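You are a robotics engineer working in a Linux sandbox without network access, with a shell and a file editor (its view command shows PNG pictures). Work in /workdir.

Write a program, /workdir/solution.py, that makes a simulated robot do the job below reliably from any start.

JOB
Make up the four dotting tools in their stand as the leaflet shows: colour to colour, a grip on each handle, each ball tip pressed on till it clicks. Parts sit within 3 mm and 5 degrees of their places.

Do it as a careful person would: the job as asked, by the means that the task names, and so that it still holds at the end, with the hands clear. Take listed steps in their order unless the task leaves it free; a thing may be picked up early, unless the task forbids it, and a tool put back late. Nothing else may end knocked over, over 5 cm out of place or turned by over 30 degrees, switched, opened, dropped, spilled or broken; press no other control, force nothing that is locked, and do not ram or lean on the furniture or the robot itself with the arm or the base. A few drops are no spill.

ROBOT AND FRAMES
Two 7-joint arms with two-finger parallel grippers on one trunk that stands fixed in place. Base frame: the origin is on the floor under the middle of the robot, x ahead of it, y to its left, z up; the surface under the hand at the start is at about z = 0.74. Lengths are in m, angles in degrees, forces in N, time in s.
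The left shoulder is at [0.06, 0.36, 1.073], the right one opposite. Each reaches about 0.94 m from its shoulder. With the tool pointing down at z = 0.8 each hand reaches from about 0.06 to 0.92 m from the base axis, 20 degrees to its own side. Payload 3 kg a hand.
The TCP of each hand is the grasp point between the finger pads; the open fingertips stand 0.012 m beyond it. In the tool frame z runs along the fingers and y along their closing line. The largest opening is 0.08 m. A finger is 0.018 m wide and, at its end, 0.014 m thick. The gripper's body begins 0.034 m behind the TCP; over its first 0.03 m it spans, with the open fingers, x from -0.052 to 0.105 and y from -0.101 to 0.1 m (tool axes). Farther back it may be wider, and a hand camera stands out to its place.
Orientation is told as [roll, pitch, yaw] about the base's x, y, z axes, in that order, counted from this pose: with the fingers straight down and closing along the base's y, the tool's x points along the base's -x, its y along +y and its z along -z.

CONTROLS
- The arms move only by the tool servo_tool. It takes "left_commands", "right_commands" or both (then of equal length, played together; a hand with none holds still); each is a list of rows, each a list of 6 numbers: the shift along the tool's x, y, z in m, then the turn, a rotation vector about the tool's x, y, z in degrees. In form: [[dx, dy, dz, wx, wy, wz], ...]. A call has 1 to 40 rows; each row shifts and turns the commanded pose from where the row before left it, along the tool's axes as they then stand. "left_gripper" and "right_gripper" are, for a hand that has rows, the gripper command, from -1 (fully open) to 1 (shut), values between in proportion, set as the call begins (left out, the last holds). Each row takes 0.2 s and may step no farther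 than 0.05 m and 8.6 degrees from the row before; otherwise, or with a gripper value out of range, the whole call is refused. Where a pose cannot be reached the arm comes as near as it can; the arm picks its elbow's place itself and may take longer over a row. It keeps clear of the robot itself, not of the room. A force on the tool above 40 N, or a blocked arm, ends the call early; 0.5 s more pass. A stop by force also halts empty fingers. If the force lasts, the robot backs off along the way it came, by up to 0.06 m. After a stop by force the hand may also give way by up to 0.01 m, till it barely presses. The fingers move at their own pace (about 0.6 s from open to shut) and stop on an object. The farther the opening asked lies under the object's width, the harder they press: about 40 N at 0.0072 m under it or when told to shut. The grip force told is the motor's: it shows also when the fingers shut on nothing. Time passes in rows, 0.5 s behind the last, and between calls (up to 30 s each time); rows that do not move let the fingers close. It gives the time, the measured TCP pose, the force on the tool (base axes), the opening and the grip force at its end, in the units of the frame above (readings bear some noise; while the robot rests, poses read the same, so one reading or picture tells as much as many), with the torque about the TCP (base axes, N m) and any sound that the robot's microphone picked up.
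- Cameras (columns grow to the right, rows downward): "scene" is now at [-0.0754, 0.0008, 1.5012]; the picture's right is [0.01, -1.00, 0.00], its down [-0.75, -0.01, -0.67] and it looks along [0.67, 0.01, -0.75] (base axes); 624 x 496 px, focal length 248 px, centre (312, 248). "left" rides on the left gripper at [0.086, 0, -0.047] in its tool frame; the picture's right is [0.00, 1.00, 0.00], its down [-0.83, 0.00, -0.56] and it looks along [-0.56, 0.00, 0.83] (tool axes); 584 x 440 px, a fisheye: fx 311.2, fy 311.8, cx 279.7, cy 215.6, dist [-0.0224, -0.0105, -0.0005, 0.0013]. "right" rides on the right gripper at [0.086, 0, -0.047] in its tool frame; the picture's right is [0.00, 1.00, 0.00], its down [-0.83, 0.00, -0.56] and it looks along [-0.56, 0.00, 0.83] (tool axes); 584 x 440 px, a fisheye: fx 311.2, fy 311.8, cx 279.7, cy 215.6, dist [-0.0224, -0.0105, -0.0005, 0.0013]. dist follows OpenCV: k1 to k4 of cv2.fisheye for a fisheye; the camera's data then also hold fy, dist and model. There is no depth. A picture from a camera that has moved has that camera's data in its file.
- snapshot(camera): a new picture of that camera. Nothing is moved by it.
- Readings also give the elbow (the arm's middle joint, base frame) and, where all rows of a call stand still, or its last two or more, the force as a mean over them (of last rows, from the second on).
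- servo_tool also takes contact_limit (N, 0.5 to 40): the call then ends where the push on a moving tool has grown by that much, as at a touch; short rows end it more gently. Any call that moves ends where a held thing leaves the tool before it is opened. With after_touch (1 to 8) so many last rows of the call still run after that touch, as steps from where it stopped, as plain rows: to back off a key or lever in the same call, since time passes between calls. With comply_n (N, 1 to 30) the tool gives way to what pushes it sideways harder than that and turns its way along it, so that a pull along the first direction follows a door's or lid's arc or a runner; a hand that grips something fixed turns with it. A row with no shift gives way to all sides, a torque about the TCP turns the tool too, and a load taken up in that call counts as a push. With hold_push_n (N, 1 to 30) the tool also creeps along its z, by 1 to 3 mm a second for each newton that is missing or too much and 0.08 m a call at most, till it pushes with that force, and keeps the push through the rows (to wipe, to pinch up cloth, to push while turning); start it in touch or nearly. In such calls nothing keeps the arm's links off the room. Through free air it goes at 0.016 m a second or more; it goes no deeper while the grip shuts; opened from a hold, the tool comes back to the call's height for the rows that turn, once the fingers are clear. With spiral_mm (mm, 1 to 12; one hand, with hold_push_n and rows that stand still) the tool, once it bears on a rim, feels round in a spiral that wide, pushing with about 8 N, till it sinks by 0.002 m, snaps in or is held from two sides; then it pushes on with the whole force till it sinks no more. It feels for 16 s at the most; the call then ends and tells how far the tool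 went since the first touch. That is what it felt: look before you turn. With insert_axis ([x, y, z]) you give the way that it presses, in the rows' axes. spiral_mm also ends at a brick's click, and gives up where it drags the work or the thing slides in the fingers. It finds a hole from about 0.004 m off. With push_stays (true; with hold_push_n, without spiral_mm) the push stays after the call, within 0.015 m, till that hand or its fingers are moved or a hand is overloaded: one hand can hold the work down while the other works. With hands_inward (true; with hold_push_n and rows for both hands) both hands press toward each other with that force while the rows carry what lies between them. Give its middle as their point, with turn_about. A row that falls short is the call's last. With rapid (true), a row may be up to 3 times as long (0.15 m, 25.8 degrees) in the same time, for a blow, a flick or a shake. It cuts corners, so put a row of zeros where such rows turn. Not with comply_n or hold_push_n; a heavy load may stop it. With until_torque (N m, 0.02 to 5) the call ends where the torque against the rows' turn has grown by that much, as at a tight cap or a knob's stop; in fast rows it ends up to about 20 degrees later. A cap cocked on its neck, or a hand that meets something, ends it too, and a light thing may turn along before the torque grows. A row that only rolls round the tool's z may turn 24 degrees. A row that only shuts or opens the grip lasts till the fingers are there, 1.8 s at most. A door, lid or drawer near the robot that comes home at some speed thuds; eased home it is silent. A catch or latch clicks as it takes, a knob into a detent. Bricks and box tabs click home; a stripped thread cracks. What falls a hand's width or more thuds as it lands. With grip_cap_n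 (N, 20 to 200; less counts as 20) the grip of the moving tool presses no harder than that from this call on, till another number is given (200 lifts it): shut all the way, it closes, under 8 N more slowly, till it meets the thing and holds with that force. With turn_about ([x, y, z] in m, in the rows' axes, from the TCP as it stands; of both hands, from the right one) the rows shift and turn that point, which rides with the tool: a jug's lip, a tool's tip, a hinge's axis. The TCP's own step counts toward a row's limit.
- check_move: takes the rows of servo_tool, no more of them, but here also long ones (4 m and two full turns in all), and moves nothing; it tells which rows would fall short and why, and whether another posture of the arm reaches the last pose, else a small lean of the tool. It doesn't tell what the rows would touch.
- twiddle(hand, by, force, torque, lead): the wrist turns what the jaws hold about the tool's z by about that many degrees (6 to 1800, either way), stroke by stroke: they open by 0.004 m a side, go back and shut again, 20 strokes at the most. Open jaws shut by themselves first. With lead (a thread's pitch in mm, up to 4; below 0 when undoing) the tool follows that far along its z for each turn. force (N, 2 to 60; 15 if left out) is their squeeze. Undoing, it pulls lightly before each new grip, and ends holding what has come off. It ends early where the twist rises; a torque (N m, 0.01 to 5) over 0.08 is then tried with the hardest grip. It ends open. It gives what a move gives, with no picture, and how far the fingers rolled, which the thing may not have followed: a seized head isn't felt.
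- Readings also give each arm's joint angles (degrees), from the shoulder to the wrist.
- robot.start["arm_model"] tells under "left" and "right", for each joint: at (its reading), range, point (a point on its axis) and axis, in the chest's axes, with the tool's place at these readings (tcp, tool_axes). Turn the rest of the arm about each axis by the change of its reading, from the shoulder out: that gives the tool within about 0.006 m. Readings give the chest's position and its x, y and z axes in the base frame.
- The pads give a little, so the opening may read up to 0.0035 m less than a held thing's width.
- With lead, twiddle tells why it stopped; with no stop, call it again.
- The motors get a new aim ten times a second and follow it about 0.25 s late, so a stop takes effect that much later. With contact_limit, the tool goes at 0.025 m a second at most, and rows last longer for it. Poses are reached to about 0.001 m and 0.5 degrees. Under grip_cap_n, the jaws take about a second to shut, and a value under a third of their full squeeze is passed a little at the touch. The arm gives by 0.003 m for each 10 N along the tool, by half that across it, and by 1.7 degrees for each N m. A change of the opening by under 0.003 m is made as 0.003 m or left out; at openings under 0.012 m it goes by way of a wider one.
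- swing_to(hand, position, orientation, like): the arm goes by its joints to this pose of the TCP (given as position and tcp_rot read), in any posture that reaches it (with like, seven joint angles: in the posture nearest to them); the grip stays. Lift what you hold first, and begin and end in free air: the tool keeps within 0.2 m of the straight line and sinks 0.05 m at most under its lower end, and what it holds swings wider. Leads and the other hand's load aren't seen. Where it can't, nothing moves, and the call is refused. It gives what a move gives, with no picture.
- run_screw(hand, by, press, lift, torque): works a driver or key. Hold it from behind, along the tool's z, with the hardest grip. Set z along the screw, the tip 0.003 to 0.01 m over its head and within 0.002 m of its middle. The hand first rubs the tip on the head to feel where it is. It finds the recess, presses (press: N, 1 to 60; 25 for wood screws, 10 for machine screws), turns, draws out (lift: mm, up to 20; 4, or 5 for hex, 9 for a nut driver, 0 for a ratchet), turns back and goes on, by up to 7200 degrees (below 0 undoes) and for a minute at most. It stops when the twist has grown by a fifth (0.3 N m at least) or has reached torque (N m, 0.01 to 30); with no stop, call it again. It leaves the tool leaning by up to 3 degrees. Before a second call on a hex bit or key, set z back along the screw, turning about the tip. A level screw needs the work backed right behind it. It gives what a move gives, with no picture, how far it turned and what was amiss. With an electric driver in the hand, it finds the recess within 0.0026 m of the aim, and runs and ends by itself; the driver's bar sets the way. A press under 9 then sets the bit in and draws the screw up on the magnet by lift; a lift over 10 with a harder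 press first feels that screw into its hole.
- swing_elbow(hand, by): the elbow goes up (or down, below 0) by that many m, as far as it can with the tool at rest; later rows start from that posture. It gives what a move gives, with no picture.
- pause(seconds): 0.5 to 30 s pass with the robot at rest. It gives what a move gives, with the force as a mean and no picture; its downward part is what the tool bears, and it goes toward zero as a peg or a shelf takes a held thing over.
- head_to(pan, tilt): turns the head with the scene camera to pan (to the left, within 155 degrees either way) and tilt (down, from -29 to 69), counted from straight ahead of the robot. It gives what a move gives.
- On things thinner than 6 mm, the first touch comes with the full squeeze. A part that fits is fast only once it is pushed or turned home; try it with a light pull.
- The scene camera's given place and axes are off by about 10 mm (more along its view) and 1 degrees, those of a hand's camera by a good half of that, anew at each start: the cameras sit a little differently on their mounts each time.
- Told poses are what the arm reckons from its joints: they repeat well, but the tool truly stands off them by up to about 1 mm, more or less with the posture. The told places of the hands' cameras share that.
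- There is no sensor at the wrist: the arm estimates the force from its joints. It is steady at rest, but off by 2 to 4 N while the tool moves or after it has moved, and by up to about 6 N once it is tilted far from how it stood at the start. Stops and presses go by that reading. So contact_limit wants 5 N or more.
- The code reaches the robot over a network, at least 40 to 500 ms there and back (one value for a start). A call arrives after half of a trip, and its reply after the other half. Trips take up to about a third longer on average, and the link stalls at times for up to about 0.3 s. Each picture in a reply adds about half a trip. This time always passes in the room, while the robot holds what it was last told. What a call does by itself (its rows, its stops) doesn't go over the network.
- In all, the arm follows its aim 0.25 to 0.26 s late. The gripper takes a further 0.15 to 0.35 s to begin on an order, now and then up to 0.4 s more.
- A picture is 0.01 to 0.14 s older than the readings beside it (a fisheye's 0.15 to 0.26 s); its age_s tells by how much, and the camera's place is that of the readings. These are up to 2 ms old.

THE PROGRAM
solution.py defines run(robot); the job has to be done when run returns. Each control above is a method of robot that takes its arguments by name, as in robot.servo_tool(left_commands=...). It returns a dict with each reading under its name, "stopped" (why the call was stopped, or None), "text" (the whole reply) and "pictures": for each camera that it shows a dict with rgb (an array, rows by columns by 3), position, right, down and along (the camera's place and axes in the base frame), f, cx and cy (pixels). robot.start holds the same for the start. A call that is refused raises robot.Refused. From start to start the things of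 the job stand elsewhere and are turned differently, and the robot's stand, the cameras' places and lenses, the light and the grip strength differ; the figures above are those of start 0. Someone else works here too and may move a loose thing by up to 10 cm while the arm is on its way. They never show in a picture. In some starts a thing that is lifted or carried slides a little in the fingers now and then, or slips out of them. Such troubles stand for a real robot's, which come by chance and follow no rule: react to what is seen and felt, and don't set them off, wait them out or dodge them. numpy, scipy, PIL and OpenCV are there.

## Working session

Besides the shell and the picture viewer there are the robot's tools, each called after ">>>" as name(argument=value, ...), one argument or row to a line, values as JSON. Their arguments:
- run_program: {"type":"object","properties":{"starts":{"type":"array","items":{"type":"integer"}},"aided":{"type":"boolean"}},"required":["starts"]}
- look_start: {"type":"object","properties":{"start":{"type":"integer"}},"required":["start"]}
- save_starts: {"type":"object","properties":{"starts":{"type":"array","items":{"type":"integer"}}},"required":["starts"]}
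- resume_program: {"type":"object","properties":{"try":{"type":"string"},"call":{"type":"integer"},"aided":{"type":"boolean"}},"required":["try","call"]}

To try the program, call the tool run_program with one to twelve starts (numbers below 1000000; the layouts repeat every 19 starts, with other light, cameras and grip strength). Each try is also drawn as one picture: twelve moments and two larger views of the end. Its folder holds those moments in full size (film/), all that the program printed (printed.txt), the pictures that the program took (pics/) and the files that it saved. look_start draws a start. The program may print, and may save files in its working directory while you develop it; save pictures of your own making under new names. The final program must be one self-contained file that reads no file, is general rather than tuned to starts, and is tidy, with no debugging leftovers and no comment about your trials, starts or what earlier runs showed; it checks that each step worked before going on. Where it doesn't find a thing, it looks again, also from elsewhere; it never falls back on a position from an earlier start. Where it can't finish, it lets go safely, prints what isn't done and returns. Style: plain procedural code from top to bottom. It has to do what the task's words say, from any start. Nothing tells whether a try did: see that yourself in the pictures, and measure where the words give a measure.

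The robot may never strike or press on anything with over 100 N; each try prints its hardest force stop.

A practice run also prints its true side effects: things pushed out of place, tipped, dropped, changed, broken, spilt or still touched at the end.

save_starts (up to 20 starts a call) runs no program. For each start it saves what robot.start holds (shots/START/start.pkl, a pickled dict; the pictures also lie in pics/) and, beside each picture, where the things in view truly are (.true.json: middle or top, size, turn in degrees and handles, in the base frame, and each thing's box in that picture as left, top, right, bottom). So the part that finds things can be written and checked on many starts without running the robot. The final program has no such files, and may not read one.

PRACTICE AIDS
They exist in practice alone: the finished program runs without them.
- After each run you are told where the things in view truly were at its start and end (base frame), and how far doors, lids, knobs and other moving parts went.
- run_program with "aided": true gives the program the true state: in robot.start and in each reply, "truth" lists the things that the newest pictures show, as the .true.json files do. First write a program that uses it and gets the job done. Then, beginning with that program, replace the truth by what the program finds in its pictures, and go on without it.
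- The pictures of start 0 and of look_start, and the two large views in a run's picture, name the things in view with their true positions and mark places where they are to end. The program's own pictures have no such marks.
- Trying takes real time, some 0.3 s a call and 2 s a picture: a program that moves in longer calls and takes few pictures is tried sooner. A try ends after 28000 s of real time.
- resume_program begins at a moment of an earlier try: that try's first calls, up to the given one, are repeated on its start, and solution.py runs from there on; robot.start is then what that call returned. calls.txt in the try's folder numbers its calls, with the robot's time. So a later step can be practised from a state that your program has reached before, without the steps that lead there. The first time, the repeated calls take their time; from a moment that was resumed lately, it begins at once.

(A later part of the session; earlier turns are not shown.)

```bash
cd /workdir && cat geo.py standfit.py mont.py zoom.py tab.py && python3 tab.py
```

```text
import numpy as np, cv2, json
from PIL import Image
def load(path):
    d=json.load(open(path+'.json'))
    d={k:(np.array(v) if isinstance(v,list) else v) for k,v in d.items()}
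    d['rgb']=np.array(Image.open(path+'.png').convert('RGB'))
    return d
def camR(c):
    R=np.column_stack([c['right'],c['down'],c['along']])
    u,_,v=np.linalg.svd(R); return u@v
def project(c,P):
    q=(np.asarray(P,float)-c['position'])@camR(c)
    r=np.hypot(q[...,0],q[...,1])+1e-12
    if 'dist' not in c: return np.stack([c['cx']+c['f']*q[...,0]/q[...,2],c['cy']+c['f']*q[...,1]/q[...,2]],-1)
    t=np.arctan2(r,q[...,2]);k=c['dist'];t2=t*t
    td=t*(1+t2*(k[0]+t2*(k[1]+t2*(k[2]+t2*k[3]))))
    return np.stack([c['cx']+c['f']*td*q[...,0]/r,c['cy']+c['fy']*td*q[...,1]/r],-1)
def rectify(c,o,ex,ey,w,h,res):
    a=(np.arange(int(w/res))-int(w/res)/2+.5)*res;b=(np.arange(int(h/res))-int(h/res)/2+.5)*res
    P=np.array(o)+a[None,:,None]*np.array(ex)+b[:,None,None]*np.array(ey)
    uv=project(c,P).astype(np.float32)
    return cv2.remap(c['rgb'],uv[...,0],uv[...,1],cv2.INTER_CUBIC)
from geo import *
from scipy.optimize import least_squares
from scipy.spatial.transform import Rotation as Rot
def pattern(r1=0.0116,r2=0.019,r3=0.025,pitch=0.06):
    P=[];K=[]
    for i in range(4):
        c=np.array([(i-1.5)*pitch,0])
        for n,r,a0,k in [(12,r1,0,0),(12,r2,15,1),(36,r3,0,2)]:
            a=np.radians(a0+np.arange(n)*360/n)
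            P+=list(c+r*np.c_[np.cos(a),np.sin(a)]);K+=[k]*n
    return np.array(P),np.array(K)
def centroids(c,o,R,P,K,res=0.0002):
    im=rectify(c,o,R[:,0],R[:,1],0.25,0.07,res).astype(np.float32)
    v=im.max(2);w=im.min(2)
    out=[]
    for p,k in zip(P,K):
        rad=[0.0024,0.0038,0.0011][k]/res
        q=p/res+np.array([v.shape[1]/2-.5,v.shape[0]/2-.5])
        img=w if k==2 else v
        n=int(rad*2+12)
        for it in range(12):
            pt=cv2.getRectSubPix(img,(2*n+1,2*n+1),tuple(q))
            yy,xx=np.mgrid[-n:n+1,-n:n+1]
            m=np.clip((rad+(0.0009 if k==2 else 0.0004)/res-np.hypot(xx,yy))+.5,0,1)
            wv=np.clip(pt-0.4*np.percentile(pt[m>0],95),0,None)*m
            d=np.array([(wv*xx).sum(),(wv*yy).sum()])/(wv.sum()+1e-9)
            q=q+d
        out.append((q-np.array([v.shape[1]/2-.5,v.shape[0]/2-.5]))*res)
    return np.array(out),im
if __name__=='__main__':
    c=load('runs/003_start0/pics/011_left')
    R=Rot.from_euler('z',-28,degrees=True).as_matrix();o=np.array([0.604,0.046,0.778])+R@[-0.0002,0.0055,0]
    P,K=pattern(pitch=0.0606)
    prm=np.array([0.0116,0.019,0.025])
    for it in range(6):
        Q,im=centroids(c,o,R,P,K)
        uv=project(c,o+np.c_[Q,np.zeros(len(Q))]@R.T)
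        def f(x):
            P,_=pattern(*x[6:]);R2=R@Rot.from_rotvec(x[3:6]).as_matrix()
            return (project(c,o+x[:3]+np.c_[P,np.zeros(len(P))]@R2.T)-uv).ravel()
        s=least_squares(f,np.r_[np.zeros(6),prm],loss='cauchy',f_scale=0.2,x_scale=1e-3)
        o=o+s.x[:3];R=R@Rot.from_rotvec(s.x[3:6]).as_matrix();prm=s.x[6:];P,K=pattern(*prm)
        e=np.linalg.norm(s.fun.reshape(-1,2),axis=1)
        print(o,Rot.from_matrix(R).as_euler('xyz',degrees=True),prm,[np.median(e[K==k]) for k in range(3)])
    Image.fromarray(im.astype('uint8')).save('pics/a.png')
import sys
from PIL import Image, ImageDraw
def mont(files,out,cols=2,scale=1.0,rot=False,crop=None):
    ims=[]
    for f in files:
        im=Image.open(f).convert('RGB')
        if crop: im=im.crop(crop)
        if rot: im=im.rotate(180)
        im=im.resize((int(im.width*scale),int(im.height*scale)),Image.BICUBIC)
        ImageDraw.Draw(im).text((3,3),f.split('/')[1][:14]+' '+f.split('/')[-1] if '/' in f else f,fill=(255,255,0))
        ims.append(im)
    w=max(i.width for i in ims);h=max(i.height for i in ims)
    M=Image.new('RGB',(w*cols,h*((len(ims)+cols-1)//cols)))
    for i,im in enumerate(ims): M.paste(im,((i%cols)*w,(i//cols)*h))
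    M.save(out)
if __name__=='__main__':
    import argparse
    a=argparse.ArgumentParser();a.add_argument('out');a.add_argument('files',nargs='+');a.add_argument('-c',type=int,default=2);a.add_argument('-s',type=float,default=1);a.add_argument('-r',action='store_true');a.add_argument('--crop')
    a=a.parse_args()
    mont(a.files,a.out,a.c,a.s,a.r,tuple(map(int,a.crop.split(','))) if a.crop else None)
import sys
from PIL import Image
import numpy as np
def zoom(items,out,s=6,cols=3,gamma=0.6):
    ims=[]
    for f,box in items:
        im=Image.open(f).convert('RGB').crop(box)
        im=Image.fromarray((255*(np.array(im)/255.)**gamma).astype('uint8')).resize((im.width*s,im.height*s),Image.BICUBIC)
        ims.append(im)
    w=max(i.width for i in ims);h=max(i.height for i in ims)
    M=Image.new('RGB',(w*cols,h*((len(ims)+cols-1)//cols)))
    for i,im in enumerate(ims): M.paste(im,((i%cols)*w,(i//cols)*h))
    M.save(out)
import json,pickle,glob
for s in range(19):
    T={}
    g=[]
    for c in ['scene','left','right']:
        for t in json.load(open(f'shots/{s}/pics/000_{c}.true.json'))['things']:
            if t['name']=='grey finger grip':
                if t['centre'] not in g: g.append(t['centre'])
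            else: T[t['name']]=t
    d=pickle.load(open(f'shots/{s}/start.pkl','rb'))
    print('==',s,d['left_position'],d['right_position'],d['head pan, tilt'],d['chest position'], d['left_tcp_rot'], d['right_tcp_rot'])
    for k in ['tool stand','handle tray','tip tray','leaflet']:
        if k in T: print('   ',k,T[k]['centre'],T[k]['yaw'],T[k]['size'])
    print('    handles',[(k.split()[0],v['centre'],v['yaw'],v['size'][2]) for k,v in T.items() if 'tool handle' in k])
    print('    tips',[(k.split()[0],v['centre'],v['size'][2]) for k,v in T.items() if 'ball' in k])
    print('    others',[k for k in T if 'ball' not in k and 'tool handle' not in k and k not in ['tool stand','handle tray','tip tray','leaflet']], len(g))
== 0 [0.5208, 0.1013, 1.0413] [0.5062, -0.284, 0.9928] [0.6, 48.3] [-0.0001, -0.0001, 1.0732] [0.0, 0.0, 0.1] [0.0, 0.0, 0.0]
    tool stand [0.604, 0.046, 0.759] -28.0 [0.25, 0.08, 0.038]
    handle tray [0.66, 0.298, 0.749] -84.0 [0.22, 0.15, 0.019]
    tip tray [0.574, -0.3, 0.745] -105.0 [0.22, 0.15, 0.011]
    leaflet [0.891, -0.004, 0.873] -96.0 [0.42, 0.193, 0.265]
    handles [('red', [0.648, 0.373, 0.758], 96.0, 0.101), ('yellow', [0.663, 0.224, 0.758], 96.0, 0.101), ('green', [0.658, 0.273, 0.758], 96.0, 0.101), ('blue', [0.653, 0.323, 0.758], 96.0, 0.101)]
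    tips [('red', [0.601, -0.333, 0.763], 0.037), ('yellow', [0.614, -0.285, 0.764], 0.039), ('green', [0.627, -0.237, 0.766], 0.042), ('blue', [0.588, -0.382, 0.768], 0.046)]
    others [] 4
== 1 [0.5362, 0.1732, 1.0929] [0.4422, -0.2664, 1.0496] [1.9, 41.0] [-0.0, -0.0, 1.0729] [0.0, 0.0, 0.0] [0.0, 0.0, 0.0]
    tool stand [0.735, 0.035, 0.759] -31.0 [0.25, 0.08, 0.038]
    handle tray [0.662, 0.294, 0.749] -100.0 [0.22, 0.15, 0.019]
    tip tray [0.62, -0.29, 0.745] -100.0 [0.22, 0.15, 0.011]
    handles [('red', [0.67, 0.369, 0.758], 80.0, 0.101), ('yellow', [0.644, 0.221, 0.758], 80.0, 0.101), ('green', [0.653, 0.271, 0.758], 80.0, 0.101), ('blue', [0.662, 0.32, 0.758], 80.0, 0.101)]
    tips [('red', [0.65, -0.321, 0.763], 0.037), ('yellow', [0.658, -0.271, 0.764], 0.039), ('green', [0.667, -0.222, 0.766], 0.042), ('blue', [0.642, -0.37, 0.768], 0.046)]
    others [] 4
== 2 [0.5474, 0.1202, 1.1002] [0.4605, -0.3811, 1.088] [-3.1, 48.4] [-0.0001, -0.0002, 1.073] [0.0, 0.0, 0.0] [0.0, 0.0, 0.0]
    tool stand [0.598, -0.055, 0.759] -155.0 [0.25, 0.08, 0.038]
    handle tray [0.525, 0.228, 0.749] -96.0 [0.22, 0.15, 0.019]
    tip tray [0.542, -0.299, 0.745] -79.0 [0.22, 0.15, 0.011]
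    handles [('red', [0.529, 0.303, 0.758], 84.0, 0.101), ('yellow', [0.513, 0.154, 0.758], 84.0, 0.101), ('green', [0.518, 0.204, 0.758], 84.0, 0.101), ('blue', [0.524, 0.254, 0.758], 84.0, 0.101)]
    tips [('red', [0.581, -0.317, 0.763], 0.037), ('yellow', [0.571, -0.268, 0.764], 0.039), ('green', [0.562, -0.219, 0.766], 0.042), ('blue', [0.59, -0.366, 0.768], 0.046)]
    others [] 4
== 3 [0.53, 0.0927, 1.0948] [0.5798, -0.366, 0.9997] [3.2, 32.4] [0.0002, -0.0, 1.0731] [0.0, 0.0, 0.0] [0.0, 0.0, 0.0]
    tool stand [0.868, 0.019, 0.759] 94.0 [0.25, 0.08, 0.038]
    handle tray [0.709, 0.248, 0.749] -87.0 [0.22, 0.15, 0.019]
    tip tray [0.793, -0.262, 0.745] -74.0 [0.22, 0.15, 0.011]
    handles [('red', [0.701, 0.323, 0.758], 93.0, 0.101), ('yellow', [0.709, 0.173, 0.758], 93.0, 0.101), ('green', [0.706, 0.223, 0.758], 93.0, 0.101), ('blue', [0.703, 0.273, 0.758], 93.0, 0.101)]
    tips [('red', [0.833, -0.277, 0.763], 0.037), ('yellow', [0.82, -0.229, 0.764], 0.039), ('green', [0.807, -0.18, 0.766], 0.042), ('blue', [0.847, -0.325, 0.768], 0.046)]
    others [] 4
== 4 [0.6231, 0.0237, 0.9944] [0.4293, -0.3463, 1.0177] [-3.7, 45.3] [-0.0002, -0.0001, 1.073] [0.0, 0.0, 0.0] [0.0, 0.0, 0.0]
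    tool stand [0.763, -0.136, 0.759] 98.0 [0.25, 0.08, 0.038]
    handle tray [0.703, 0.177, 0.749] -104.0 [0.22, 0.15, 0.019]
    tip tray [0.579, -0.319, 0.745] -98.0 [0.22, 0.15, 0.011]
    leaflet [0.945, -0.017, 0.873] -90.0 [0.42, 0.193, 0.265]
    handles [('red', [0.716, 0.252, 0.758], 76.0, 0.101), ('yellow', [0.681, 0.106, 0.758], 76.0, 0.101), ('green', [0.693, 0.155, 0.758], 76.0, 0.101), ('blue', [0.705, 0.203, 0.758], 76.0, 0.101)]
    tips [('red', [0.61, -0.349, 0.763], 0.037), ('yellow', [0.617, -0.299, 0.764], 0.039), ('green', [0.624, -0.25, 0.766], 0.042), ('blue', [0.603, -0.398, 0.768], 0.046)]
    others [] 4
== 5 [0.5114, 0.1014, 1.0787] [0.5874, -0.288, 1.0771] [-1.3, 45.5] [-0.0, -0.0001, 1.073] [0.0, 0.0, -0.1] [0.0, 0.0, 0.0]
    tool stand [0.701, 0.055, 0.759] -19.0 [0.25, 0.08, 0.038]
    handle tray [0.734, 0.282, 0.749] -77.0 [0.22, 0.15, 0.019]
    tip tray [0.644, -0.229, 0.745] -79.0 [0.22, 0.15, 0.011]
    handles [('red', [0.713, 0.355, 0.758], 103.0, 0.101), ('yellow', [0.746, 0.209, 0.758], 103.0, 0.101), ('green', [0.735, 0.257, 0.758], 103.0, 0.101), ('blue', [0.724, 0.306, 0.758], 103.0, 0.101)]
    tips [('red', [0.683, -0.246, 0.763], 0.037), ('yellow', [0.673, -0.197, 0.764], 0.039), ('green', [0.663, -0.148, 0.766], 0.042), ('blue', [0.693, -0.295, 0.768], 0.046)]
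    others [] 4
== 6 [0.4085, 0.0404, 1.0877] [0.5061, -0.4447, 1.0536] [-7.5, 47.5] [-0.0003, 0.0001, 1.0729] [0.2, -0.2, -0.1] [0.0, 0.0, 0.0]
    tool stand [0.672, -0.026, 0.759] 89.0 [0.25, 0.08, 0.038]
    handle tray [0.542, 0.256, 0.749] -113.0 [0.22, 0.15, 0.019]
    tip tray [0.553, -0.37, 0.745] -98.0 [0.22, 0.15, 0.011]
    handles [('red', [0.568, 0.327, 0.758], 67.0, 0.101), ('yellow', [0.509, 0.189, 0.758], 67.0, 0.101), ('green', [0.529, 0.235, 0.758], 67.0, 0.101), ('blue', [0.548, 0.281, 0.758], 67.0, 0.101)]
    tips [('red', [0.584, -0.4, 0.763], 0.037), ('yellow', [0.592, -0.35, 0.764], 0.039), ('green', [0.599, -0.301, 0.766], 0.042), ('blue', [0.577, -0.449, 0.768], 0.046)]
    others [] 4
== 7 [0.6605, 0.0378, 1.0687] [0.4425, -0.2807, 1.0091] [-7.9, 47.0] [0.0, 0.0001, 1.073] [0.0, 0.0, 0.1] [0.0, -0.1, 0.1]
    tool stand [0.744, -0.034, 0.759] 128.0 [0.25, 0.08, 0.038]
    handle tray [0.616, 0.222, 0.749] -84.0 [0.22, 0.15, 0.019]
    tip tray [0.673, -0.355, 0.745] -95.0 [0.22, 0.15, 0.011]
    leaflet [0.999, -0.037, 0.873] -100.0 [0.42, 0.193, 0.265]
    handles [('red', [0.604, 0.296, 0.758], 96.0, 0.101), ('yellow', [0.619, 0.147, 0.758], 96.0, 0.101), ('green', [0.614, 0.197, 0.758], 96.0, 0.101), ('blue', [0.609, 0.247, 0.758], 96.0, 0.101)]
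    tips [('red', [0.706, -0.383, 0.763], 0.037), ('yellow', [0.71, -0.333, 0.764], 0.039), ('green', [0.714, -0.283, 0.766], 0.042), ('blue', [0.702, -0.433, 0.768], 0.046)]
    others [] 4
== 8 [0.618, 0.143, 1.0045] [0.4538, -0.2959, 1.0317] [-0.1, 48.4] [0.0001, 0.0001, 1.0732] [0.0, 0.0, 0.0] [0.0, 0.1, 0.0]
    tool stand [0.626, -0.015, 0.759] 48.0 [0.25, 0.08, 0.038]
    handle tray [0.558, 0.264, 0.749] -75.0 [0.22, 0.15, 0.019]
    tip tray [0.519, -0.29, 0.745] -79.0 [0.22, 0.15, 0.011]
    leaflet [0.893, -0.05, 0.873] -87.0 [0.42, 0.193, 0.265]
    handles [('red', [0.534, 0.335, 0.758], 105.0, 0.101), ('yellow', [0.574, 0.191, 0.758], 105.0, 0.101), ('green', [0.56, 0.239, 0.758], 105.0, 0.101), ('blue', [0.547, 0.287, 0.758], 105.0, 0.101)]
    tips [('red', [0.558, -0.308, 0.763], 0.037), ('yellow', [0.549, -0.259, 0.764], 0.039), ('green', [0.539, -0.21, 0.766], 0.042), ('blue', [0.567, -0.357, 0.768], 0.046)]
    others [] 4
== 9 [0.5649, 0.1009, 1.0923] [0.4221, -0.311, 1.0102] [3.2, 47.6] [-0.0001, -0.0001, 1.0731] [-0.1, -0.1, 0.1] [0.0, 0.0, 0.0]
    tool stand [0.725, 0.05, 0.759] 176.0 [0.25, 0.08, 0.038]
    handle tray [0.688, 0.296, 0.749] -59.0 [0.22, 0.15, 0.019]
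    tip tray [0.636, -0.263, 0.745] -112.0 [0.22, 0.15, 0.011]
    handles [('red', [0.645, 0.358, 0.758], 121.0, 0.101), ('yellow', [0.723, 0.23, 0.758], 121.0, 0.101), ('green', [0.697, 0.273, 0.758], 121.0, 0.101), ('blue', [0.671, 0.315, 0.758], 121.0, 0.101)]
    tips [('red', [0.659, -0.299, 0.763], 0.037), ('yellow', [0.678, -0.253, 0.764], 0.039), ('green', [0.697, -0.207, 0.766], 0.042), ('blue', [0.64, -0.346, 0.768], 0.046)]
    others [] 4
== 10 [0.4089, 0.0353, 1.0931] [0.4829, -0.4118, 1.0735] [-4.2, 45.0] [0.0001, 0.0, 1.0731] [0.1, -0.1, 0.0] [0.0, 0.0, 0.0]
    tool stand [0.684, -0.007, 0.759] -20.0 [0.25, 0.08, 0.038]
    tip tray [0.596, -0.32, 0.745] -90.0 [0.22, 0.15, 0.011]
    handles [('red', [0.626, 0.327, 0.758], 113.0, 0.101), ('yellow', [0.686, 0.189, 0.758], 113.0, 0.101), ('green', [0.666, 0.235, 0.758], 113.0, 0.101), ('blue', [0.646, 0.281, 0.758], 113.0, 0.101)]
    tips [('red', [0.631, -0.345, 0.763], 0.037), ('yellow', [0.631, -0.295, 0.764], 0.039), ('green', [0.631, -0.245, 0.766], 0.042), ('blue', [0.631, -0.395, 0.768], 0.046)]
    others [] 4
== 11 [0.5422, 0.1085, 1.102] [0.4402, -0.3761, 1.0166] [0.5, 44.3] [0.0001, -0.0001, 1.073] [0.0, -0.1, 0.0] [0.0, -0.1, -0.1]
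    tool stand [0.731, -0.027, 0.759] 57.0 [0.25, 0.08, 0.038]
    handle tray [0.69, 0.307, 0.749] -57.0 [0.22, 0.15, 0.019]
    tip tray [0.632, -0.311, 0.745] -113.0 [0.22, 0.15, 0.011]
    handles [('red', [0.645, 0.369, 0.758], 123.0, 0.101), ('yellow', [0.726, 0.242, 0.758], 123.0, 0.101), ('green', [0.699, 0.284, 0.758], 123.0, 0.101), ('blue', [0.672, 0.326, 0.758], 123.0, 0.101)]
    tips [('red', [0.655, -0.347, 0.763], 0.037), ('yellow', [0.674, -0.301, 0.764], 0.039), ('green', [0.693, -0.255, 0.766], 0.042), ('blue', [0.636, -0.393, 0.768], 0.046)]
    others [] 4
== 12 [0.5683, 0.1554, 1.0399] [0.5013, -0.3815, 1.0454] [2.2, 47.7] [0.0001, 0.0, 1.0729] [0.0, 0.0, 0.1] [0.0, 0.1, 0.1]
    tool stand [0.622, 0.028, 0.759] 155.0 [0.25, 0.08, 0.038]
    handle tray [0.539, 0.296, 0.749] -68.0 [0.22, 0.15, 0.019]
    tip tray [0.556, -0.297, 0.745] -70.0 [0.22, 0.15, 0.011]
    leaflet [0.887, -0.014, 0.873] -87.0 [0.42, 0.193, 0.265]
    handles [('red', [0.506, 0.364, 0.758], 112.0, 0.101), ('yellow', [0.563, 0.225, 0.758], 112.0, 0.101), ('green', [0.544, 0.272, 0.758], 112.0, 0.101), ('blue', [0.525, 0.318, 0.758], 112.0, 0.101)]
    tips [('red', [0.597, -0.308, 0.763], 0.037), ('yellow', [0.58, -0.261, 0.764], 0.039), ('green', [0.563, -0.214, 0.766], 0.042), ('blue', [0.614, -0.355, 0.768], 0.046)]
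    others [] 4
== 13 [0.6104, 0.1289, 1.0446] [0.4506, -0.275, 1.0658] [-2.1, 44.1] [0.0, 0.0001, 1.073] [0.0, 0.0, 0.0] [0.0, 0.0, 0.0]
    tool stand [0.787, -0.025, 0.759] 105.0 [0.25, 0.08, 0.038]
    handle tray [0.611, 0.254, 0.749] -68.0 [0.22, 0.15, 0.019]
    tip tray [0.651, -0.306, 0.745] -103.0 [0.22, 0.15, 0.011]
    leaflet [0.989, 0.048, 0.873] -87.0 [0.42, 0.193, 0.265]
    handles [('red', [0.579, 0.322, 0.758], 112.0, 0.101), ('yellow', [0.635, 0.183, 0.758], 112.0, 0.101), ('green', [0.616, 0.229, 0.758], 112.0, 0.101), ('blue', [0.598, 0.275, 0.758], 112.0, 0.101)]
    tips [('red', [0.68, -0.338, 0.763], 0.037), ('yellow', [0.691, -0.289, 0.764], 0.039), ('green', [0.701, -0.241, 0.766], 0.042), ('blue', [0.669, -0.387, 0.768], 0.046)]
    others [] 4
== 14 [0.5541, 0.1822, 1.0425] [0.505, -0.2536, 1.0126] [3.3, 44.0] [0.0002, -0.0002, 1.0731] [0.0, 0.0, 0.0] [0.0, 0.0, 0.1]
    tool stand [0.716, 0.002, 0.759] 166.0 [0.25, 0.08, 0.038]
    handle tray [0.75, 0.301, 0.749] -74.0 [0.22, 0.15, 0.019]
    tip tray [0.66, -0.238, 0.745] -78.0 [0.22, 0.15, 0.011]
    handles [('red', [0.725, 0.372, 0.758], 106.0, 0.101), ('yellow', [0.767, 0.229, 0.758], 107.0, 0.101), ('green', [0.753, 0.276, 0.758], 106.0, 0.101), ('blue', [0.739, 0.324, 0.758], 106.0, 0.101)]
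    tips [('red', [0.699, -0.255, 0.763], 0.037), ('yellow', [0.688, -0.206, 0.764], 0.039), ('green', [0.678, -0.157, 0.766], 0.042), ('blue', [0.71, -0.304, 0.768], 0.046)]
    others ['yellow fabric paint'] 4
== 15 [0.5957, 0.2087, 1.0398] [0.5647, -0.3357, 1.062] [6.2, 44.6] [-0.0, 0.0, 1.0731] [0.0, 0.0, 0.1] [0.1, -0.1, 0.0]
    tool stand [0.701, 0.056, 0.759] 22.0 [0.25, 0.08, 0.038]
    handle tray [0.616, 0.298, 0.749] -103.0 [0.22, 0.15, 0.019]
    tip tray [0.66, -0.235, 0.745] -68.0 [0.22, 0.15, 0.011]
    handles [('red', [0.628, 0.372, 0.758], 77.0, 0.101), ('yellow', [0.594, 0.226, 0.758], 77.0, 0.101), ('green', [0.606, 0.275, 0.758], 77.0, 0.101), ('blue', [0.617, 0.324, 0.758], 77.0, 0.101)]
    tips [('red', [0.701, -0.245, 0.763], 0.037), ('yellow', [0.683, -0.199, 0.764], 0.039), ('green', [0.665, -0.152, 0.766], 0.042), ('blue', [0.72, -0.292, 0.768], 0.046)]
    others ['yellow fabric paint'] 4
== 16 [0.4823, 0.0515, 1.0325] [0.5292, -0.4059, 1.061] [-2.0, 42.6] [0.0, -0.0, 1.0728] [0.0, 0.0, 0.0] [0.0, 0.1, 0.0]
    tool stand [0.749, -0.039, 0.759] 175.0 [0.25, 0.08, 0.038]
    handle tray [0.73, 0.244, 0.749] -97.0 [0.22, 0.15, 0.019]
    tip tray [0.748, -0.348, 0.745] -101.0 [0.22, 0.15, 0.011]
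    handles [('red', [0.735, 0.32, 0.758], 83.0, 0.101), ('yellow', [0.716, 0.171, 0.758], 83.0, 0.101), ('green', [0.722, 0.221, 0.758], 83.0, 0.101), ('blue', [0.728, 0.27, 0.758], 83.0, 0.101)]
    tips [('red', [0.777, -0.379, 0.763], 0.037), ('yellow', [0.787, -0.33, 0.764], 0.039), ('green', [0.796, -0.281, 0.766], 0.042), ('blue', [0.768, -0.428, 0.768], 0.046)]
    others [] 4
== 17 [0.5918, 0.1307, 1.0438] [0.5618, -0.3518, 1.0011] [-0.7, 44.2] [-0.0, -0.0, 1.073] [0.0, 0.0, 0.0] [0.0, 0.0, 0.1]
    tool stand [0.744, 0.016, 0.759] 44.0 [0.25, 0.08, 0.038]
    handle tray [0.679, 0.306, 0.749] -84.0 [0.22, 0.15, 0.019]
    tip tray [0.724, -0.304, 0.745] -103.0 [0.22, 0.15, 0.011]
    handles [('red', [0.667, 0.381, 0.758], 96.0, 0.101), ('yellow', [0.682, 0.232, 0.758], 96.0, 0.101), ('green', [0.677, 0.282, 0.758], 96.0, 0.101), ('blue', [0.672, 0.331, 0.758], 96.0, 0.101)]
    tips [('red', [0.752, -0.336, 0.763], 0.037), ('yellow', [0.764, -0.288, 0.764], 0.039), ('green', [0.775, -0.239, 0.766], 0.042), ('blue', [0.741, -0.385, 0.768], 0.046)]
    others [] 4
== 18 [0.5007, 0.1219, 1.0303] [0.4927, -0.2445, 1.0451] [-0.7, 37.6] [-0.0002, -0.0, 1.0731] [0.0, 0.1, 0.0] [0.0, 0.0, 0.0]
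    tool stand [0.752, 0.019, 0.759] -27.0 [0.25, 0.08, 0.038]
    tip tray [0.697, -0.261, 0.745] -60.0 [0.22, 0.15, 0.011]
    handles [('red', [0.79, 0.369, 0.758], 98.0, 0.101), ('yellow', [0.81, 0.22, 0.758], 98.0, 0.101), ('green', [0.803, 0.269, 0.758], 98.0, 0.101), ('blue', [0.797, 0.319, 0.758], 98.0, 0.101)]
    tips [('red', [0.74, -0.266, 0.763], 0.037), ('yellow', [0.715, -0.222, 0.764], 0.039), ('green', [0.691, -0.179, 0.766], 0.042), ('blue', [0.765, -0.309, 0.768], 0.046)]
    others [] 4
```

>>> run_program(
  starts=[2,9,13,16],
  aided=true,
)

```text
start 2: the program ran to its end; ended at 493 s after 346 calls; force stops 0; side effects: none; picture: runs/008_start2/film.png
truly, at the start (base frame, m): tool stand middle [0.598, -0.055, 0.759], turned -155.0 degrees; red tool handle middle [0.529, 0.303, 0.758], turned 84.0 degrees; grey finger grip middle [0.493, -0.232, 0.76], turned -79.0 degrees; yellow tool handle middle [0.513, 0.154, 0.758], turned 84.0 degrees; grey finger grip middle [0.502, -0.281, 0.76], turned -79.0 degrees; green tool handle middle [0.518, 0.204, 0.758], turned 84.0 degrees; grey finger grip middle [0.512, -0.331, 0.76], turned -79.0 degrees; blue tool handle middle [0.524, 0.254, 0.758], turned 84.0 degrees; grey finger grip middle [0.521, -0.38, 0.76], turned -79.0 degrees; red ball tip middle [0.581, -0.317, 0.763], turned 101.0 degrees; yellow ball tip middle [0.571, -0.268, 0.764], turned 101.0 degrees; green ball tip middle [0.562, -0.219, 0.766], turned 101.0 degrees; blue ball tip middle [0.59, -0.366, 0.768], turned 101.0 degrees; tip tray middle [0.542, -0.299, 0.745], turned -79.0 degrees; handle tray middle [0.525, 0.228, 0.749], turned -96.0 degrees
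truly, at the end (base frame, m): tool stand middle [0.598, -0.055, 0.759], turned -155.0 degrees; red tool handle middle [0.682, -0.022, 0.8], turned 18.0 degrees; grey finger grip middle [0.682, -0.022, 0.827], turned -103.0 degrees; yellow tool handle middle [0.628, -0.048, 0.8], turned 18.0 degrees; grey finger grip middle [0.627, -0.047, 0.827], turned -103.0 degrees; green tool handle middle [0.573, -0.073, 0.8], turned 24.0 degrees; grey finger grip middle [0.573, -0.073, 0.827], turned -19.0 degrees; blue tool handle middle [0.518, -0.098, 0.8], turned 23.0 degrees; grey finger grip middle [0.519, -0.098, 0.827], turned -43.0 degrees; red ball tip middle [0.682, -0.022, 0.86], turned 167.0 degrees; yellow ball tip middle [0.628, -0.048, 0.861], turned 71.0 degrees; green ball tip middle [0.573, -0.073, 0.863], turned 119.0 degrees; blue ball tip middle [0.518, -0.098, 0.865], turned 131.0 degrees; yellow fabric paint middle [0.51, 0.5, 0.779], turned -60.0 degrees; pink fabric paint middle [0.51, 0.565, 0.779], turned -75.0 degrees; folded blue t-shirt middle [0.685, 0.566, 0.771], turned -89.0 degrees
grasp right blue ball tip [ 0.6 -0.1 -7.7] tilt 1 yaw 101.0 w 0.0129 [0.59, -0.366, 0.768]
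  mv 471.7 right [ 0.5902 -0.366   0.8094] [ 0.2 -0.1  2.1] e [ 0.2  0.  -0.6] j [ -1  24   0 131   0  25  -3] F [-2.2, -0.4, 1.2] w 0.0129 []
INHAND lift right blue ball tip [ 0.2  0.  -8.6] tilt 1 yaw 101.0 w 0.0129 [0.59, -0.366, 0.818]
  mv 475.6 right [ 0.5183 -0.0964  0.9007] [ 0.  -0.1 32. ] e [ 0.2  0.3 -0.3] j [ 15  12  15 132  -5  37   2] F [-0.2, 1.0, 2.5] w 0.0129 []
INHAND above right blue ball tip [ 0.6 -0.3 -8.3] tilt 0 yaw 131.0 w 0.0129 [0.518, -0.097, 0.909]
  mv 477.0 right [ 0.5181 -0.0988  0.8809] [ 0.  -0.1 31.9] e [-0.9  0.2  0.2] j [ 15  14  14 132  -6  34   2] F [-1.5, 0.9, 1.3] w 0.0129 []
INHAND near right blue ball tip [ 0.2 -0.1 -7.1] tilt 0 yaw 131.0 w 0.0129 [0.518, -0.099, 0.888]
  mv 478.6 right [ 0.5189 -0.099   0.8687] [ 0.  -0.1 32. ] e [-0.1  0.   0. ] j [ 15  16  14 132  -7  33   3] F [0.6, 0.3, 2.5] w 0.0129 []
  mv 480.4 right [ 0.5193 -0.099   0.8626] [ 0.  -0.1 31.9] e [0.3 0.  8.9] j [ 16  17  14 132  -8  32   3] F [-0.8, -1.6, 2.0] w 0.0129 ['stopped in row 4 (right hand): the force on the tool changed by as much as was asked; the ']
DEPTH blue ball tip 5.9
  mv 481.6 right [ 0.5193 -0.0999  0.8622] [ 0.  -0.1 31.9] e [ 0.  -0.9  1.6] j [ 15  17  14 132  -8  32   3] F [-1.2, 0.7, 3.7] w 0.0129 []
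  mv 482.8 right [ 0.5198 -0.0989  0.8619] [ 0.  -0.2 31.9] e [0.5 0.1 3.3] j [ 15  17  14 132  -8  32   3] F [-0.6, 0.9, 8.3] w 0.0129 []
  mv 484.0 right [ 0.5197 -0.0993  0.861 ] [ 0.  -0.3 31.9] e [ 0.4 -0.3  4.4] j [ 16  17  14 132  -8  31   3] F [-1.8, 0.2, 13.4] w 0.0129 []
  mv 485.1 right [ 0.5193 -0.0989  0.8574] [-0.2  0.3 32.4] e [-0.4  0.4 -1.6] j [ 16  18  14 132  -8  32   3] F [1.0, 0.5, 7.7] w 0.0129 ['heard: snap']
DEPTH2 blue ball tip 0.7 True
INHAND seated right blue ball tip [ 0.3  0.  -7.6] tilt 1 yaw 131.0 w 0.0129 [0.519, -0.099, 0.865]
  mv 487.9 right [ 0.5192 -0.0989  0.8574] [-0.2  0.4 32.4] e [-0.5  0.4 -1.6] j [ 16  18  14 132  -8  32   3] F [1.2, 1.6, 2.5] w 0.03 []
  mv 489.0 right [ 0.5187 -0.0989  0.9145] [-0.1  0.4 32.4] e [-0.9  0.3 -4.1] j [ 14  10  15 131  -4  39   0] F [0.4, 1.3, 1.1] w 0.03 []
DONE blue ball tip {'name': 'blue ball tip', 'centre': [0.518, -0.098, 0.865], 'size': [0.014, 0.014, 0.046], 'yaw': 131.0, 'tilt': 1, 'foot_top_z': [0.842, 0.888]}
  mv 492.6 right [ 0.5997 -0.4208  0.9794] [ 0.3  0.  -0.3] e [-0.3 -0.8 -0.6] j [ -4   6  -2 126   1  48  -7] F [-1.8, 0.3, 2.3] w 0.03 []

start 9: the program ran to its end; ended at 518 s after 353 calls; force stops 0; side effects: none; picture: runs/008_start9/film.png
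truly, at the start (base frame, m): tool stand middle [0.725, 0.05, 0.759], turned 176.0 degrees; red tool handle middle [0.645, 0.358, 0.758], turned 121.0 degrees; grey finger grip middle [0.632, -0.18, 0.76], turned -112.0 degrees; yellow tool handle middle [0.723, 0.23, 0.758], turned 121.0 degrees; grey finger grip middle [0.613, -0.226, 0.76], turned -112.0 degrees; green tool handle middle [0.697, 0.273, 0.758], turned 121.0 degrees; grey finger grip middle [0.594, -0.273, 0.76], turned -112.0 degrees; blue tool handle middle [0.671, 0.315, 0.758], turned 121.0 degrees; grey finger grip middle [0.575, -0.319, 0.76], turned -112.0 degrees; red ball tip middle [0.659, -0.299, 0.763], turned 68.0 degrees; yellow ball tip middle [0.678, -0.253, 0.764], turned 68.0 degrees; green ball tip middle [0.697, -0.207, 0.766], turned 68.0 degrees; blue ball tip middle [0.64, -0.346, 0.768], turned 68.0 degrees; tip tray middle [0.636, -0.263, 0.745], turned -112.0 degrees; handle tray middle [0.688, 0.296, 0.749], turned -59.0 degrees
truly, at the end (base frame, m): tool stand middle [0.725, 0.051, 0.759], turned 176.0 degrees; red tool handle middle [0.814, 0.038, 0.8], turned -165.0 degrees; grey finger grip middle [0.814, 0.038, 0.827], turned 27.0 degrees; yellow tool handle middle [0.755, 0.043, 0.8], turned -174.0 degrees; grey finger grip middle [0.755, 0.042, 0.827], turned 68.0 degrees; green tool handle middle [0.695, 0.047, 0.8], turned 26.0 degrees; grey finger grip middle [0.694, 0.047, 0.827], turned -137.0 degrees; blue tool handle middle [0.635, 0.05, 0.8], turned 28.0 degrees; grey finger grip middle [0.635, 0.051, 0.827], turned -76.0 degrees; red ball tip middle [0.814, 0.038, 0.86], turned -136.0 degrees; yellow ball tip middle [0.755, 0.043, 0.861], turned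 -136.0 degrees; green ball tip middle [0.694, 0.047, 0.863], turned 85.0 degrees; blue ball tip middle [0.635, 0.051, 0.865], turned 103.0 degrees; yellow fabric paint middle [0.61, 0.5, 0.779], turned -60.0 degrees; pink fabric paint middle [0.61, 0.565, 0.779], turned -75.0 degrees; handle tray middle [0.687, 0.297, 0.749], turned -59.0 degrees
1] e [ 0.3  0.4 -0.4] j [ 25  39  14  88 -11  54   4] F [1.2, 0.7, -1.2] w 0.0132 []
INHAND above right blue ball tip [-0.2 -1.  -7.4] tilt 0 yaw 103.0 w 0.0132 [0.636, 0.053, 0.908]
  mv 497.8 right [0.6352 0.0504 0.8805] [ 0.1 -0.1 38. ] e [ 0.2 -0.6 -1.1] j [ 25  41  13  88 -11  52   4] F [0.7, 1.0, -0.5] w 0.0132 []
INHAND near right blue ball tip [-0.4 -0.8 -8.5] tilt 0 yaw 103.0 w 0.0132 [0.636, 0.05, 0.889]
  mv 499.3 right [0.6349 0.0505 0.8691] [ 0.1 -0.1 38. ] e [-0.1 -0.5 -0.5] j [ 25  42  13  88 -11  51   4] F [1.4, -0.4, -0.1] w 0.0132 []
  mv 500.3 right [0.6348 0.0515 0.8693] [ 0.1 -0.1 38. ] e [-0.3  0.1 -0.7] j [ 25  42  13  88 -11  51   4] F [0.6, -2.7, -0.4] w 0.0132 []
  mv 501.3 right [0.635  0.0515 0.8702] [ 0.1 -0.1 38. ] e [-0.2  0.6  0.1] j [ 25  42  13  88 -11  51   4] F [0.9, -2.1, -2.2] w 0.0132 []
  mv 503.1 right [0.6358 0.0512 0.8619] [ 0.1 -0.1 38. ] e [0.6 0.1 7.3] j [ 25  43  13  88 -11  50   4] F [-0.1, 0.7, -0.8] w 0.0132 ['stopped in row 4 (right hand): the force on the tool changed by as much as was asked; the ']
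DEPTH blue ball tip 4.3
  mv 504.2 right [0.6354 0.0512 0.8619] [-0.3  0.2 38. ] e [-0.4  0.   2. ] j [ 25  43  13  88 -12  51   4] F [0.1, 0.8, 1.2] w 0.0132 []
  mv 505.4 right [0.6359 0.0515 0.8618] [-0.3  0.1 38. ] e [0.1 0.3 3.9] j [ 25  43  13  88 -12  51   4] F [0.4, 1.3, 5.1] w 0.0132 []
  mv 506.6 right [0.6363 0.0521 0.8611] [-0.3  0.  38. ] e [0.5 0.9 5.2] j [ 25  43  13  88 -12  51   4] F [0.5, 0.5, 7.2] w 0.0132 []
  mv 507.8 right [0.6364 0.0517 0.8606] [-0.1  0.1 38. ] e [ 0.1 -0.4  1.5] j [ 25  43  13  88 -11  51   4] F [1.3, -0.2, 9.3] w 0.0132 []
  mv 509.0 right [0.6359 0.0514 0.8568] [-0.1  0.2 38. ] e [-0.4 -0.7 -0.3] j [ 25  43  13  88 -11  50   4] F [0.0, 0.8, 8.1] w 0.0132 ['heard: snap']
DEPTH2 blue ball tip -0.8 True
INHAND seated right blue ball tip [ 0.2 -0.4 -8.2] tilt 0 yaw 103.0 w 0.0132 [0.636, 0.051, 0.865]
  mv 511.6 right [0.6358 0.0512 0.857 ] [-0.1  0.2 38. ] e [-0.5 -0.9 -0.1] j [ 25  43  13  88 -11  50   4] F [0.4, 1.3, 0.4] w 0.0302 []
  mv 512.7 right [0.6356 0.0507 0.912 ] [ 0.   0.2 38. ] e [-0.6 -1.2 -5.1] j [ 25  38  14  87 -10  56   3] F [-0.7, 1.9, -2.7] w 0.0302 []
DONE blue ball tip {'name': 'blue ball tip', 'centre': [0.635, 0.051, 0.865], 'size': [0.014, 0.014, 0.046], 'yaw': 103.0, 'tilt': 0, 'foot_top_z': [0.842, 0.888]}
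  mv 517.8 right [ 0.6007 -0.4199  0.9797] [0.1 0.2 0.3] e [ 0.7  0.1 -0.3] j [ -3   6  -3 126   1  49  -7] F [0.4, 2.4, -1.9] w 0.0302 []

start 13: the program ran to its end; ended at 441 s after 355 calls; force stops 0; side effects: none; picture: runs/008_start13/film.png
truly, at the start (base frame, m): tool stand middle [0.787, -0.025, 0.759], turned 105.0 degrees; red tool handle middle [0.579, 0.322, 0.758], turned 112.0 degrees; grey finger grip middle [0.633, -0.225, 0.76], turned -103.0 degrees; yellow tool handle middle [0.635, 0.183, 0.758], turned 112.0 degrees; grey finger grip middle [0.622, -0.274, 0.76], turned -103.0 degrees; green tool handle middle [0.616, 0.229, 0.758], turned 112.0 degrees; grey finger grip middle [0.611, -0.323, 0.76], turned -103.0 degrees; blue tool handle middle [0.598, 0.275, 0.758], turned 112.0 degrees; grey finger grip middle [0.6, -0.372, 0.76], turned -103.0 degrees; red ball tip middle [0.68, -0.338, 0.763], turned 77.0 degrees; yellow ball tip middle [0.691, -0.289, 0.764], turned 77.0 degrees; green ball tip middle [0.701, -0.241, 0.766], turned 77.0 degrees; blue ball tip middle [0.669, -0.387, 0.768], turned 77.0 degrees; handle tray middle [0.611, 0.254, 0.749], turned -68.0 degrees; tip tray middle [0.651, -0.306, 0.745], turned -103.0 degrees; leaflet middle [0.989, 0.048, 0.873], turned -87.0 degrees
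truly, at the end (base frame, m): tool stand middle [0.787, -0.025, 0.759], turned 105.0 degrees; red tool handle middle [0.804, -0.113, 0.8], turned 141.0 degrees; grey finger grip middle [0.758, 0.061, 0.827], turned -12.0 degrees; yellow tool handle middle [0.789, -0.055, 0.8], turned 142.0 degrees; grey finger grip middle [0.774, 0.003, 0.827], turned 40.0 degrees; green tool handle middle [0.774, 0.003, 0.8], turned 152.0 degrees; grey finger grip middle [0.789, -0.055, 0.827], turned -8.0 degrees; blue tool handle middle [0.758, 0.061, 0.8], turned -179.0 degrees; grey finger grip middle [0.804, -0.113, 0.827], turned 59.0 degrees; red ball tip middle [0.804, -0.114, 0.86], turned -133.0 degrees; yellow ball tip middle [0.789, -0.055, 0.861], turned -163.0 degrees; green ball tip middle [0.774, 0.003, 0.863], turned -163.0 degrees; blue ball tip middle [0.759, 0.061, 0.865], turned -55.0 degrees; yellow fabric paint middle [0.61, 0.5, 0.779], turned -60.0 degrees; pink fabric paint middle [0.61, 0.565, 0.779], turned -75.0 degrees; tip tray middle [0.65, -0.306, 0.745], turned -103.0 degrees
6] w 0.0131 []
INHAND above right red ball tip [ 0.5  0.3 -3.4] tilt 0 yaw -133.0 w 0.0131 [0.807, -0.113, 0.904]
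  mv 424.6 right [ 0.8052 -0.1127  0.8805] [  0.3   9.8 152. ] e [ 1.2  0.3 -0.1] j [   6   55   22   66  -31   57 -118] F [-1.4, 0.3, -2.0] w 0.0131 []
INHAND near right red ball tip [ 0.6  0.4 -3.5] tilt 0 yaw -133.0 w 0.0131 [0.805, -0.113, 0.884]
  mv 425.6 right [ 0.8049 -0.114   0.8685] [-1.00e-01  9.90e+00  1.52e+02] e [ 0.9 -1.  -0.1] j [   5   56   22   67  -31   55 -118] F [-0.2, -1.2, -0.7] w 0.0131 []
  mv 426.4 right [ 0.8038 -0.1126  0.8682] [-1.00e-01  9.90e+00  1.52e+02] e [ 0.5 -0.4 -0.5] j [   5   56   22   67  -31   56 -118] F [-0.6, -1.1, -0.3] w 0.0131 []
  mv 428.0 right [ 0.8042 -0.1119  0.8618] [  0.    9.9 152. ] e [0.8 0.4 8.2] j [   6   57   22   67  -31   55 -118] F [-0.4, 0.5, -1.2] w 0.0131 ['stopped in row 4 (right hand): the force on the tool changed by as much as was asked; the ']
DEPTH red ball tip 5.2
  mv 429.0 right [ 0.8037 -0.1123  0.8615] [-1.00e-01  9.90e+00  1.52e+02] e [-0.5 -0.4  1.7] j [   6   56   22   67  -31   55 -118] F [-0.1, 0.6, 2.9] w 0.0131 []
  mv 429.9 right [ 0.8046 -0.112   0.8614] [ -0.2  10.  152. ] e [ 0.4 -0.1  3.6] j [   6   57   22   67  -31   55 -118] F [0.1, 0.5, 5.2] w 0.0131 []
  mv 430.9 right [ 0.8041 -0.1119  0.8609] [ -0.3  10.1 152. ] e [-0.1  0.   5.1] j [   6   57   22   67  -31   54 -118] F [0.1, 0.8, 7.4] w 0.0131 []
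  mv 431.9 right [ 0.8045 -0.1117  0.8604] [1.00e-01 1.01e+01 1.52e+02] e [0.4 0.2 1.5] j [   6   57   22   67  -31   55 -118] F [-0.6, 1.1, 9.2] w 0.0131 []
  mv 432.8 right [ 0.8042 -0.1119  0.8561] [  0.2  10.  152. ] e [ 0.1  0.  -0.8] j [   6   57   22   67  -31   55 -118] F [-0.3, 1.8, 6.6] w 0.0131 ['heard: snap']
DEPTH2 red ball tip -0.5 True
INHAND seated right red ball tip [ 0.5  0.2 -3.9] tilt 0 yaw -133.0 w 0.0131 [0.804, -0.112, 0.86]
  mv 434.9 right [ 0.8041 -0.1117  0.8563] [  0.2  10.  152. ] e [ 0.   0.2 -0.6] j [   6   57   22   67  -31   55 -118] F [-0.6, 2.0, -1.3] w 0.0301 []
  mv 435.9 right [ 0.8034 -0.1116  0.9118] [1.00e-01 1.00e+01 1.52e+02] e [-0.7  0.3 -4.9] j [   5   52   23   67  -30   59 -119] F [0.2, 0.3, -1.7] w 0.0301 []
DONE red ball tip {'name': 'red ball tip', 'centre': [0.804, -0.114, 0.86], 'size': [0.014, 0.014, 0.037], 'yaw': -133.0, 'tilt': 1, 'foot_top_z': [0.842, 0.879]}
  mv 440.7 right [ 0.5989 -0.4196  0.9805] [ 0.   0.1 -0.4] e [-1.1  0.4  0.5] j [ -9   6   3 126   0  49  -6] F [-0.8, 0.8, -0.3] w 0.0301 []

start 16: the program ran to its end; ended at 434 s after 349 calls; force stops 0; side effects: none; picture: runs/008_start16/film.png
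truly, at the start (base frame, m): tool stand middle [0.749, -0.039, 0.759], turned 175.0 degrees; red tool handle middle [0.735, 0.32, 0.758], turned 83.0 degrees; grey finger grip middle [0.728, -0.268, 0.76], turned -101.0 degrees; yellow tool handle middle [0.716, 0.171, 0.758], turned 83.0 degrees; grey finger grip middle [0.718, -0.317, 0.76], turned -101.0 degrees; green tool handle middle [0.722, 0.221, 0.758], turned 83.0 degrees; grey finger grip middle [0.709, -0.366, 0.76], turned -101.0 degrees; blue tool handle middle [0.728, 0.27, 0.758], turned 83.0 degrees; grey finger grip middle [0.699, -0.415, 0.76], turned -101.0 degrees; red ball tip middle [0.777, -0.379, 0.763], turned 79.0 degrees; yellow ball tip middle [0.787, -0.33, 0.764], turned 79.0 degrees; green ball tip middle [0.796, -0.281, 0.766], turned 79.0 degrees; blue ball tip middle [0.768, -0.428, 0.768], turned 79.0 degrees; tip tray middle [0.748, -0.348, 0.745], turned -101.0 degrees; handle tray middle [0.73, 0.244, 0.749], turned -97.0 degrees
truly, at the end (base frame, m): tool stand middle [0.749, -0.038, 0.759], turned 175.0 degrees; red tool handle middle [0.838, -0.052, 0.8], turned 169.0 degrees; grey finger grip middle [0.838, -0.052, 0.827], turned 61.0 degrees; yellow tool handle middle [0.778, -0.047, 0.8], turned 16.0 degrees; grey finger grip middle [0.778, -0.047, 0.827], turned -101.0 degrees; green tool handle middle [0.719, -0.042, 0.8], turned 19.0 degrees; grey finger grip middle [0.719, -0.042, 0.827], turned -24.0 degrees; blue tool handle middle [0.659, -0.037, 0.8], turned 16.0 degrees; grey finger grip middle [0.659, -0.037, 0.827], turned -70.0 degrees; red ball tip middle [0.838, -0.052, 0.86], turned -142.0 degrees; yellow ball tip middle [0.778, -0.047, 0.861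], turned 68.0 degrees; green ball tip middle [0.719, -0.042, 0.863], turned 97.0 degrees; blue ball tip middle [0.659, -0.037, 0.865], turned 108.0 degrees; yellow fabric paint middle [0.66, 0.45, 0.779], turned -60.0 degrees; pink fabric paint middle [0.66, 0.515, 0.779], turned -75.0 degrees; fabric paint caddy middle [0.575, 0.52, 0.753], turned -90.0 degrees
, -0.427, 0.768]
  mv 413.8 right [ 0.7671 -0.4274  0.8088] [ 0.   0.2 -4. ] e [ 0.1  0.6 -1.2] j [-3 48 -2 86  3 46 -3] F [-0.4, -0.7, -3.6] w 0.0133 []
INHAND lift right blue ball tip [  0.2   0.4 -10.2] tilt 1 yaw 78.0 w 0.0133 [0.767, -0.427, 0.819]
  mv 418.1 right [ 0.6585 -0.0341  0.9013] [ 0.  -0.2 26. ] e [-0.5  0.   0.3] j [21 34  9 96 -6 50  6] F [-0.2, -1.2, -2.3] w 0.0133 []
INHAND above right blue ball tip [-0.1  1.2 -9.7] tilt 1 yaw 108.0 w 0.0133 [0.658, -0.033, 0.911]
  mv 419.1 right [ 0.6584 -0.0366  0.8805] [ 0.  -0.2 26. ] e [-0.6  0.4  1.2] j [21 36  9 96 -7 48  6] F [-0.4, -1.5, -1.3] w 0.0133 []
INHAND near right blue ball tip [ 0.1  0.7 -9.5] tilt 1 yaw 108.0 w 0.0133 [0.658, -0.036, 0.89]
  mv 420.2 right [ 0.6588 -0.0367  0.8673] [ 0.  -0.2 26. ] e [-0.2  0.3  0. ] j [21 37  8 96 -7 47  6] F [-0.7, -1.8, -1.0] w 0.0133 []
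  mv 421.8 right [ 0.6592 -0.0367  0.8606] [ 0.2 -0.2 26. ] e [0.2 0.2 8.3] j [21 38  8 96 -7 46  6] F [-1.5, -1.6, -0.5] w 0.0133 ['stopped in row 4 (right hand): the force on the tool changed by as much as was asked; the ']
DEPTH blue ball tip 5.3
  mv 423.0 right [ 0.6589 -0.0367  0.8604] [-0.1  0.4 26. ] e [-0.3  0.   1.8] j [21 38  8 96 -7 47  7] F [-0.9, -1.2, 2.5] w 0.0133 []
  mv 424.0 right [ 0.6597 -0.037   0.8603] [-0.1  0.3 26. ] e [ 0.5 -0.3  3.7] j [21 38  8 96 -7 47  6] F [-1.0, -0.6, 6.0] w 0.0133 []
  mv 425.0 right [ 0.6595 -0.0366  0.8598] [-0.1  0.2 26. ] e [0.3 0.1 5.2] j [21 38  8 96 -7 47  7] F [-0.8, 0.4, 8.4] w 0.0133 []
  mv 426.0 right [ 0.6595 -0.0361  0.8589] [-0.1 -0.2 26. ] e [0.  0.5 1.1] j [21 38  8 96 -7 46  7] F [0.1, 0.5, 9.0] w 0.0133 []
  mv 427.1 right [ 0.6598 -0.0367  0.8549] [-0.1 -0.1 26. ] e [ 0.3 -0.1 -0.9] j [21 39  8 96 -7 46  7] F [0.0, 0.3, 6.9] w 0.0133 ['heard: snap']
DEPTH2 blue ball tip -0.4 True
INHAND seated right blue ball tip [ 0.4  1.  -9.1] tilt 0 yaw 108.0 w 0.0133 [0.659, -0.036, 0.864]
  mv 429.3 right [ 0.6597 -0.0367  0.8551] [-0.1  0.  26. ] e [ 0.2 -0.1 -0.7] j [21 38  8 96 -7 46  7] F [0.3, 0.5, -1.1] w 0.0304 []
  mv 430.3 right [ 0.6588 -0.0368  0.9114] [-0.1 -0.1 26. ] e [-0.7 -0.2 -4.2] j [21 33  9 96 -6 51  6] F [-0.1, -1.1, -1.4] w 0.0304 []
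DONE blue ball tip {'name': 'blue ball tip', 'centre': [0.659, -0.037, 0.865], 'size': [0.014, 0.014, 0.046], 'yaw': 108.0, 'tilt': 0, 'foot_top_z': [0.842, 0.888]}
  mv 434.0 right [ 0.6003 -0.4206  0.9799] [0.4 0.3 0. ] e [ 0.3 -0.6 -0.1] j [ -2   6  -5 126   1  49  -7] F [0.9, 0.9, -0.3] w 0.0304 []
```

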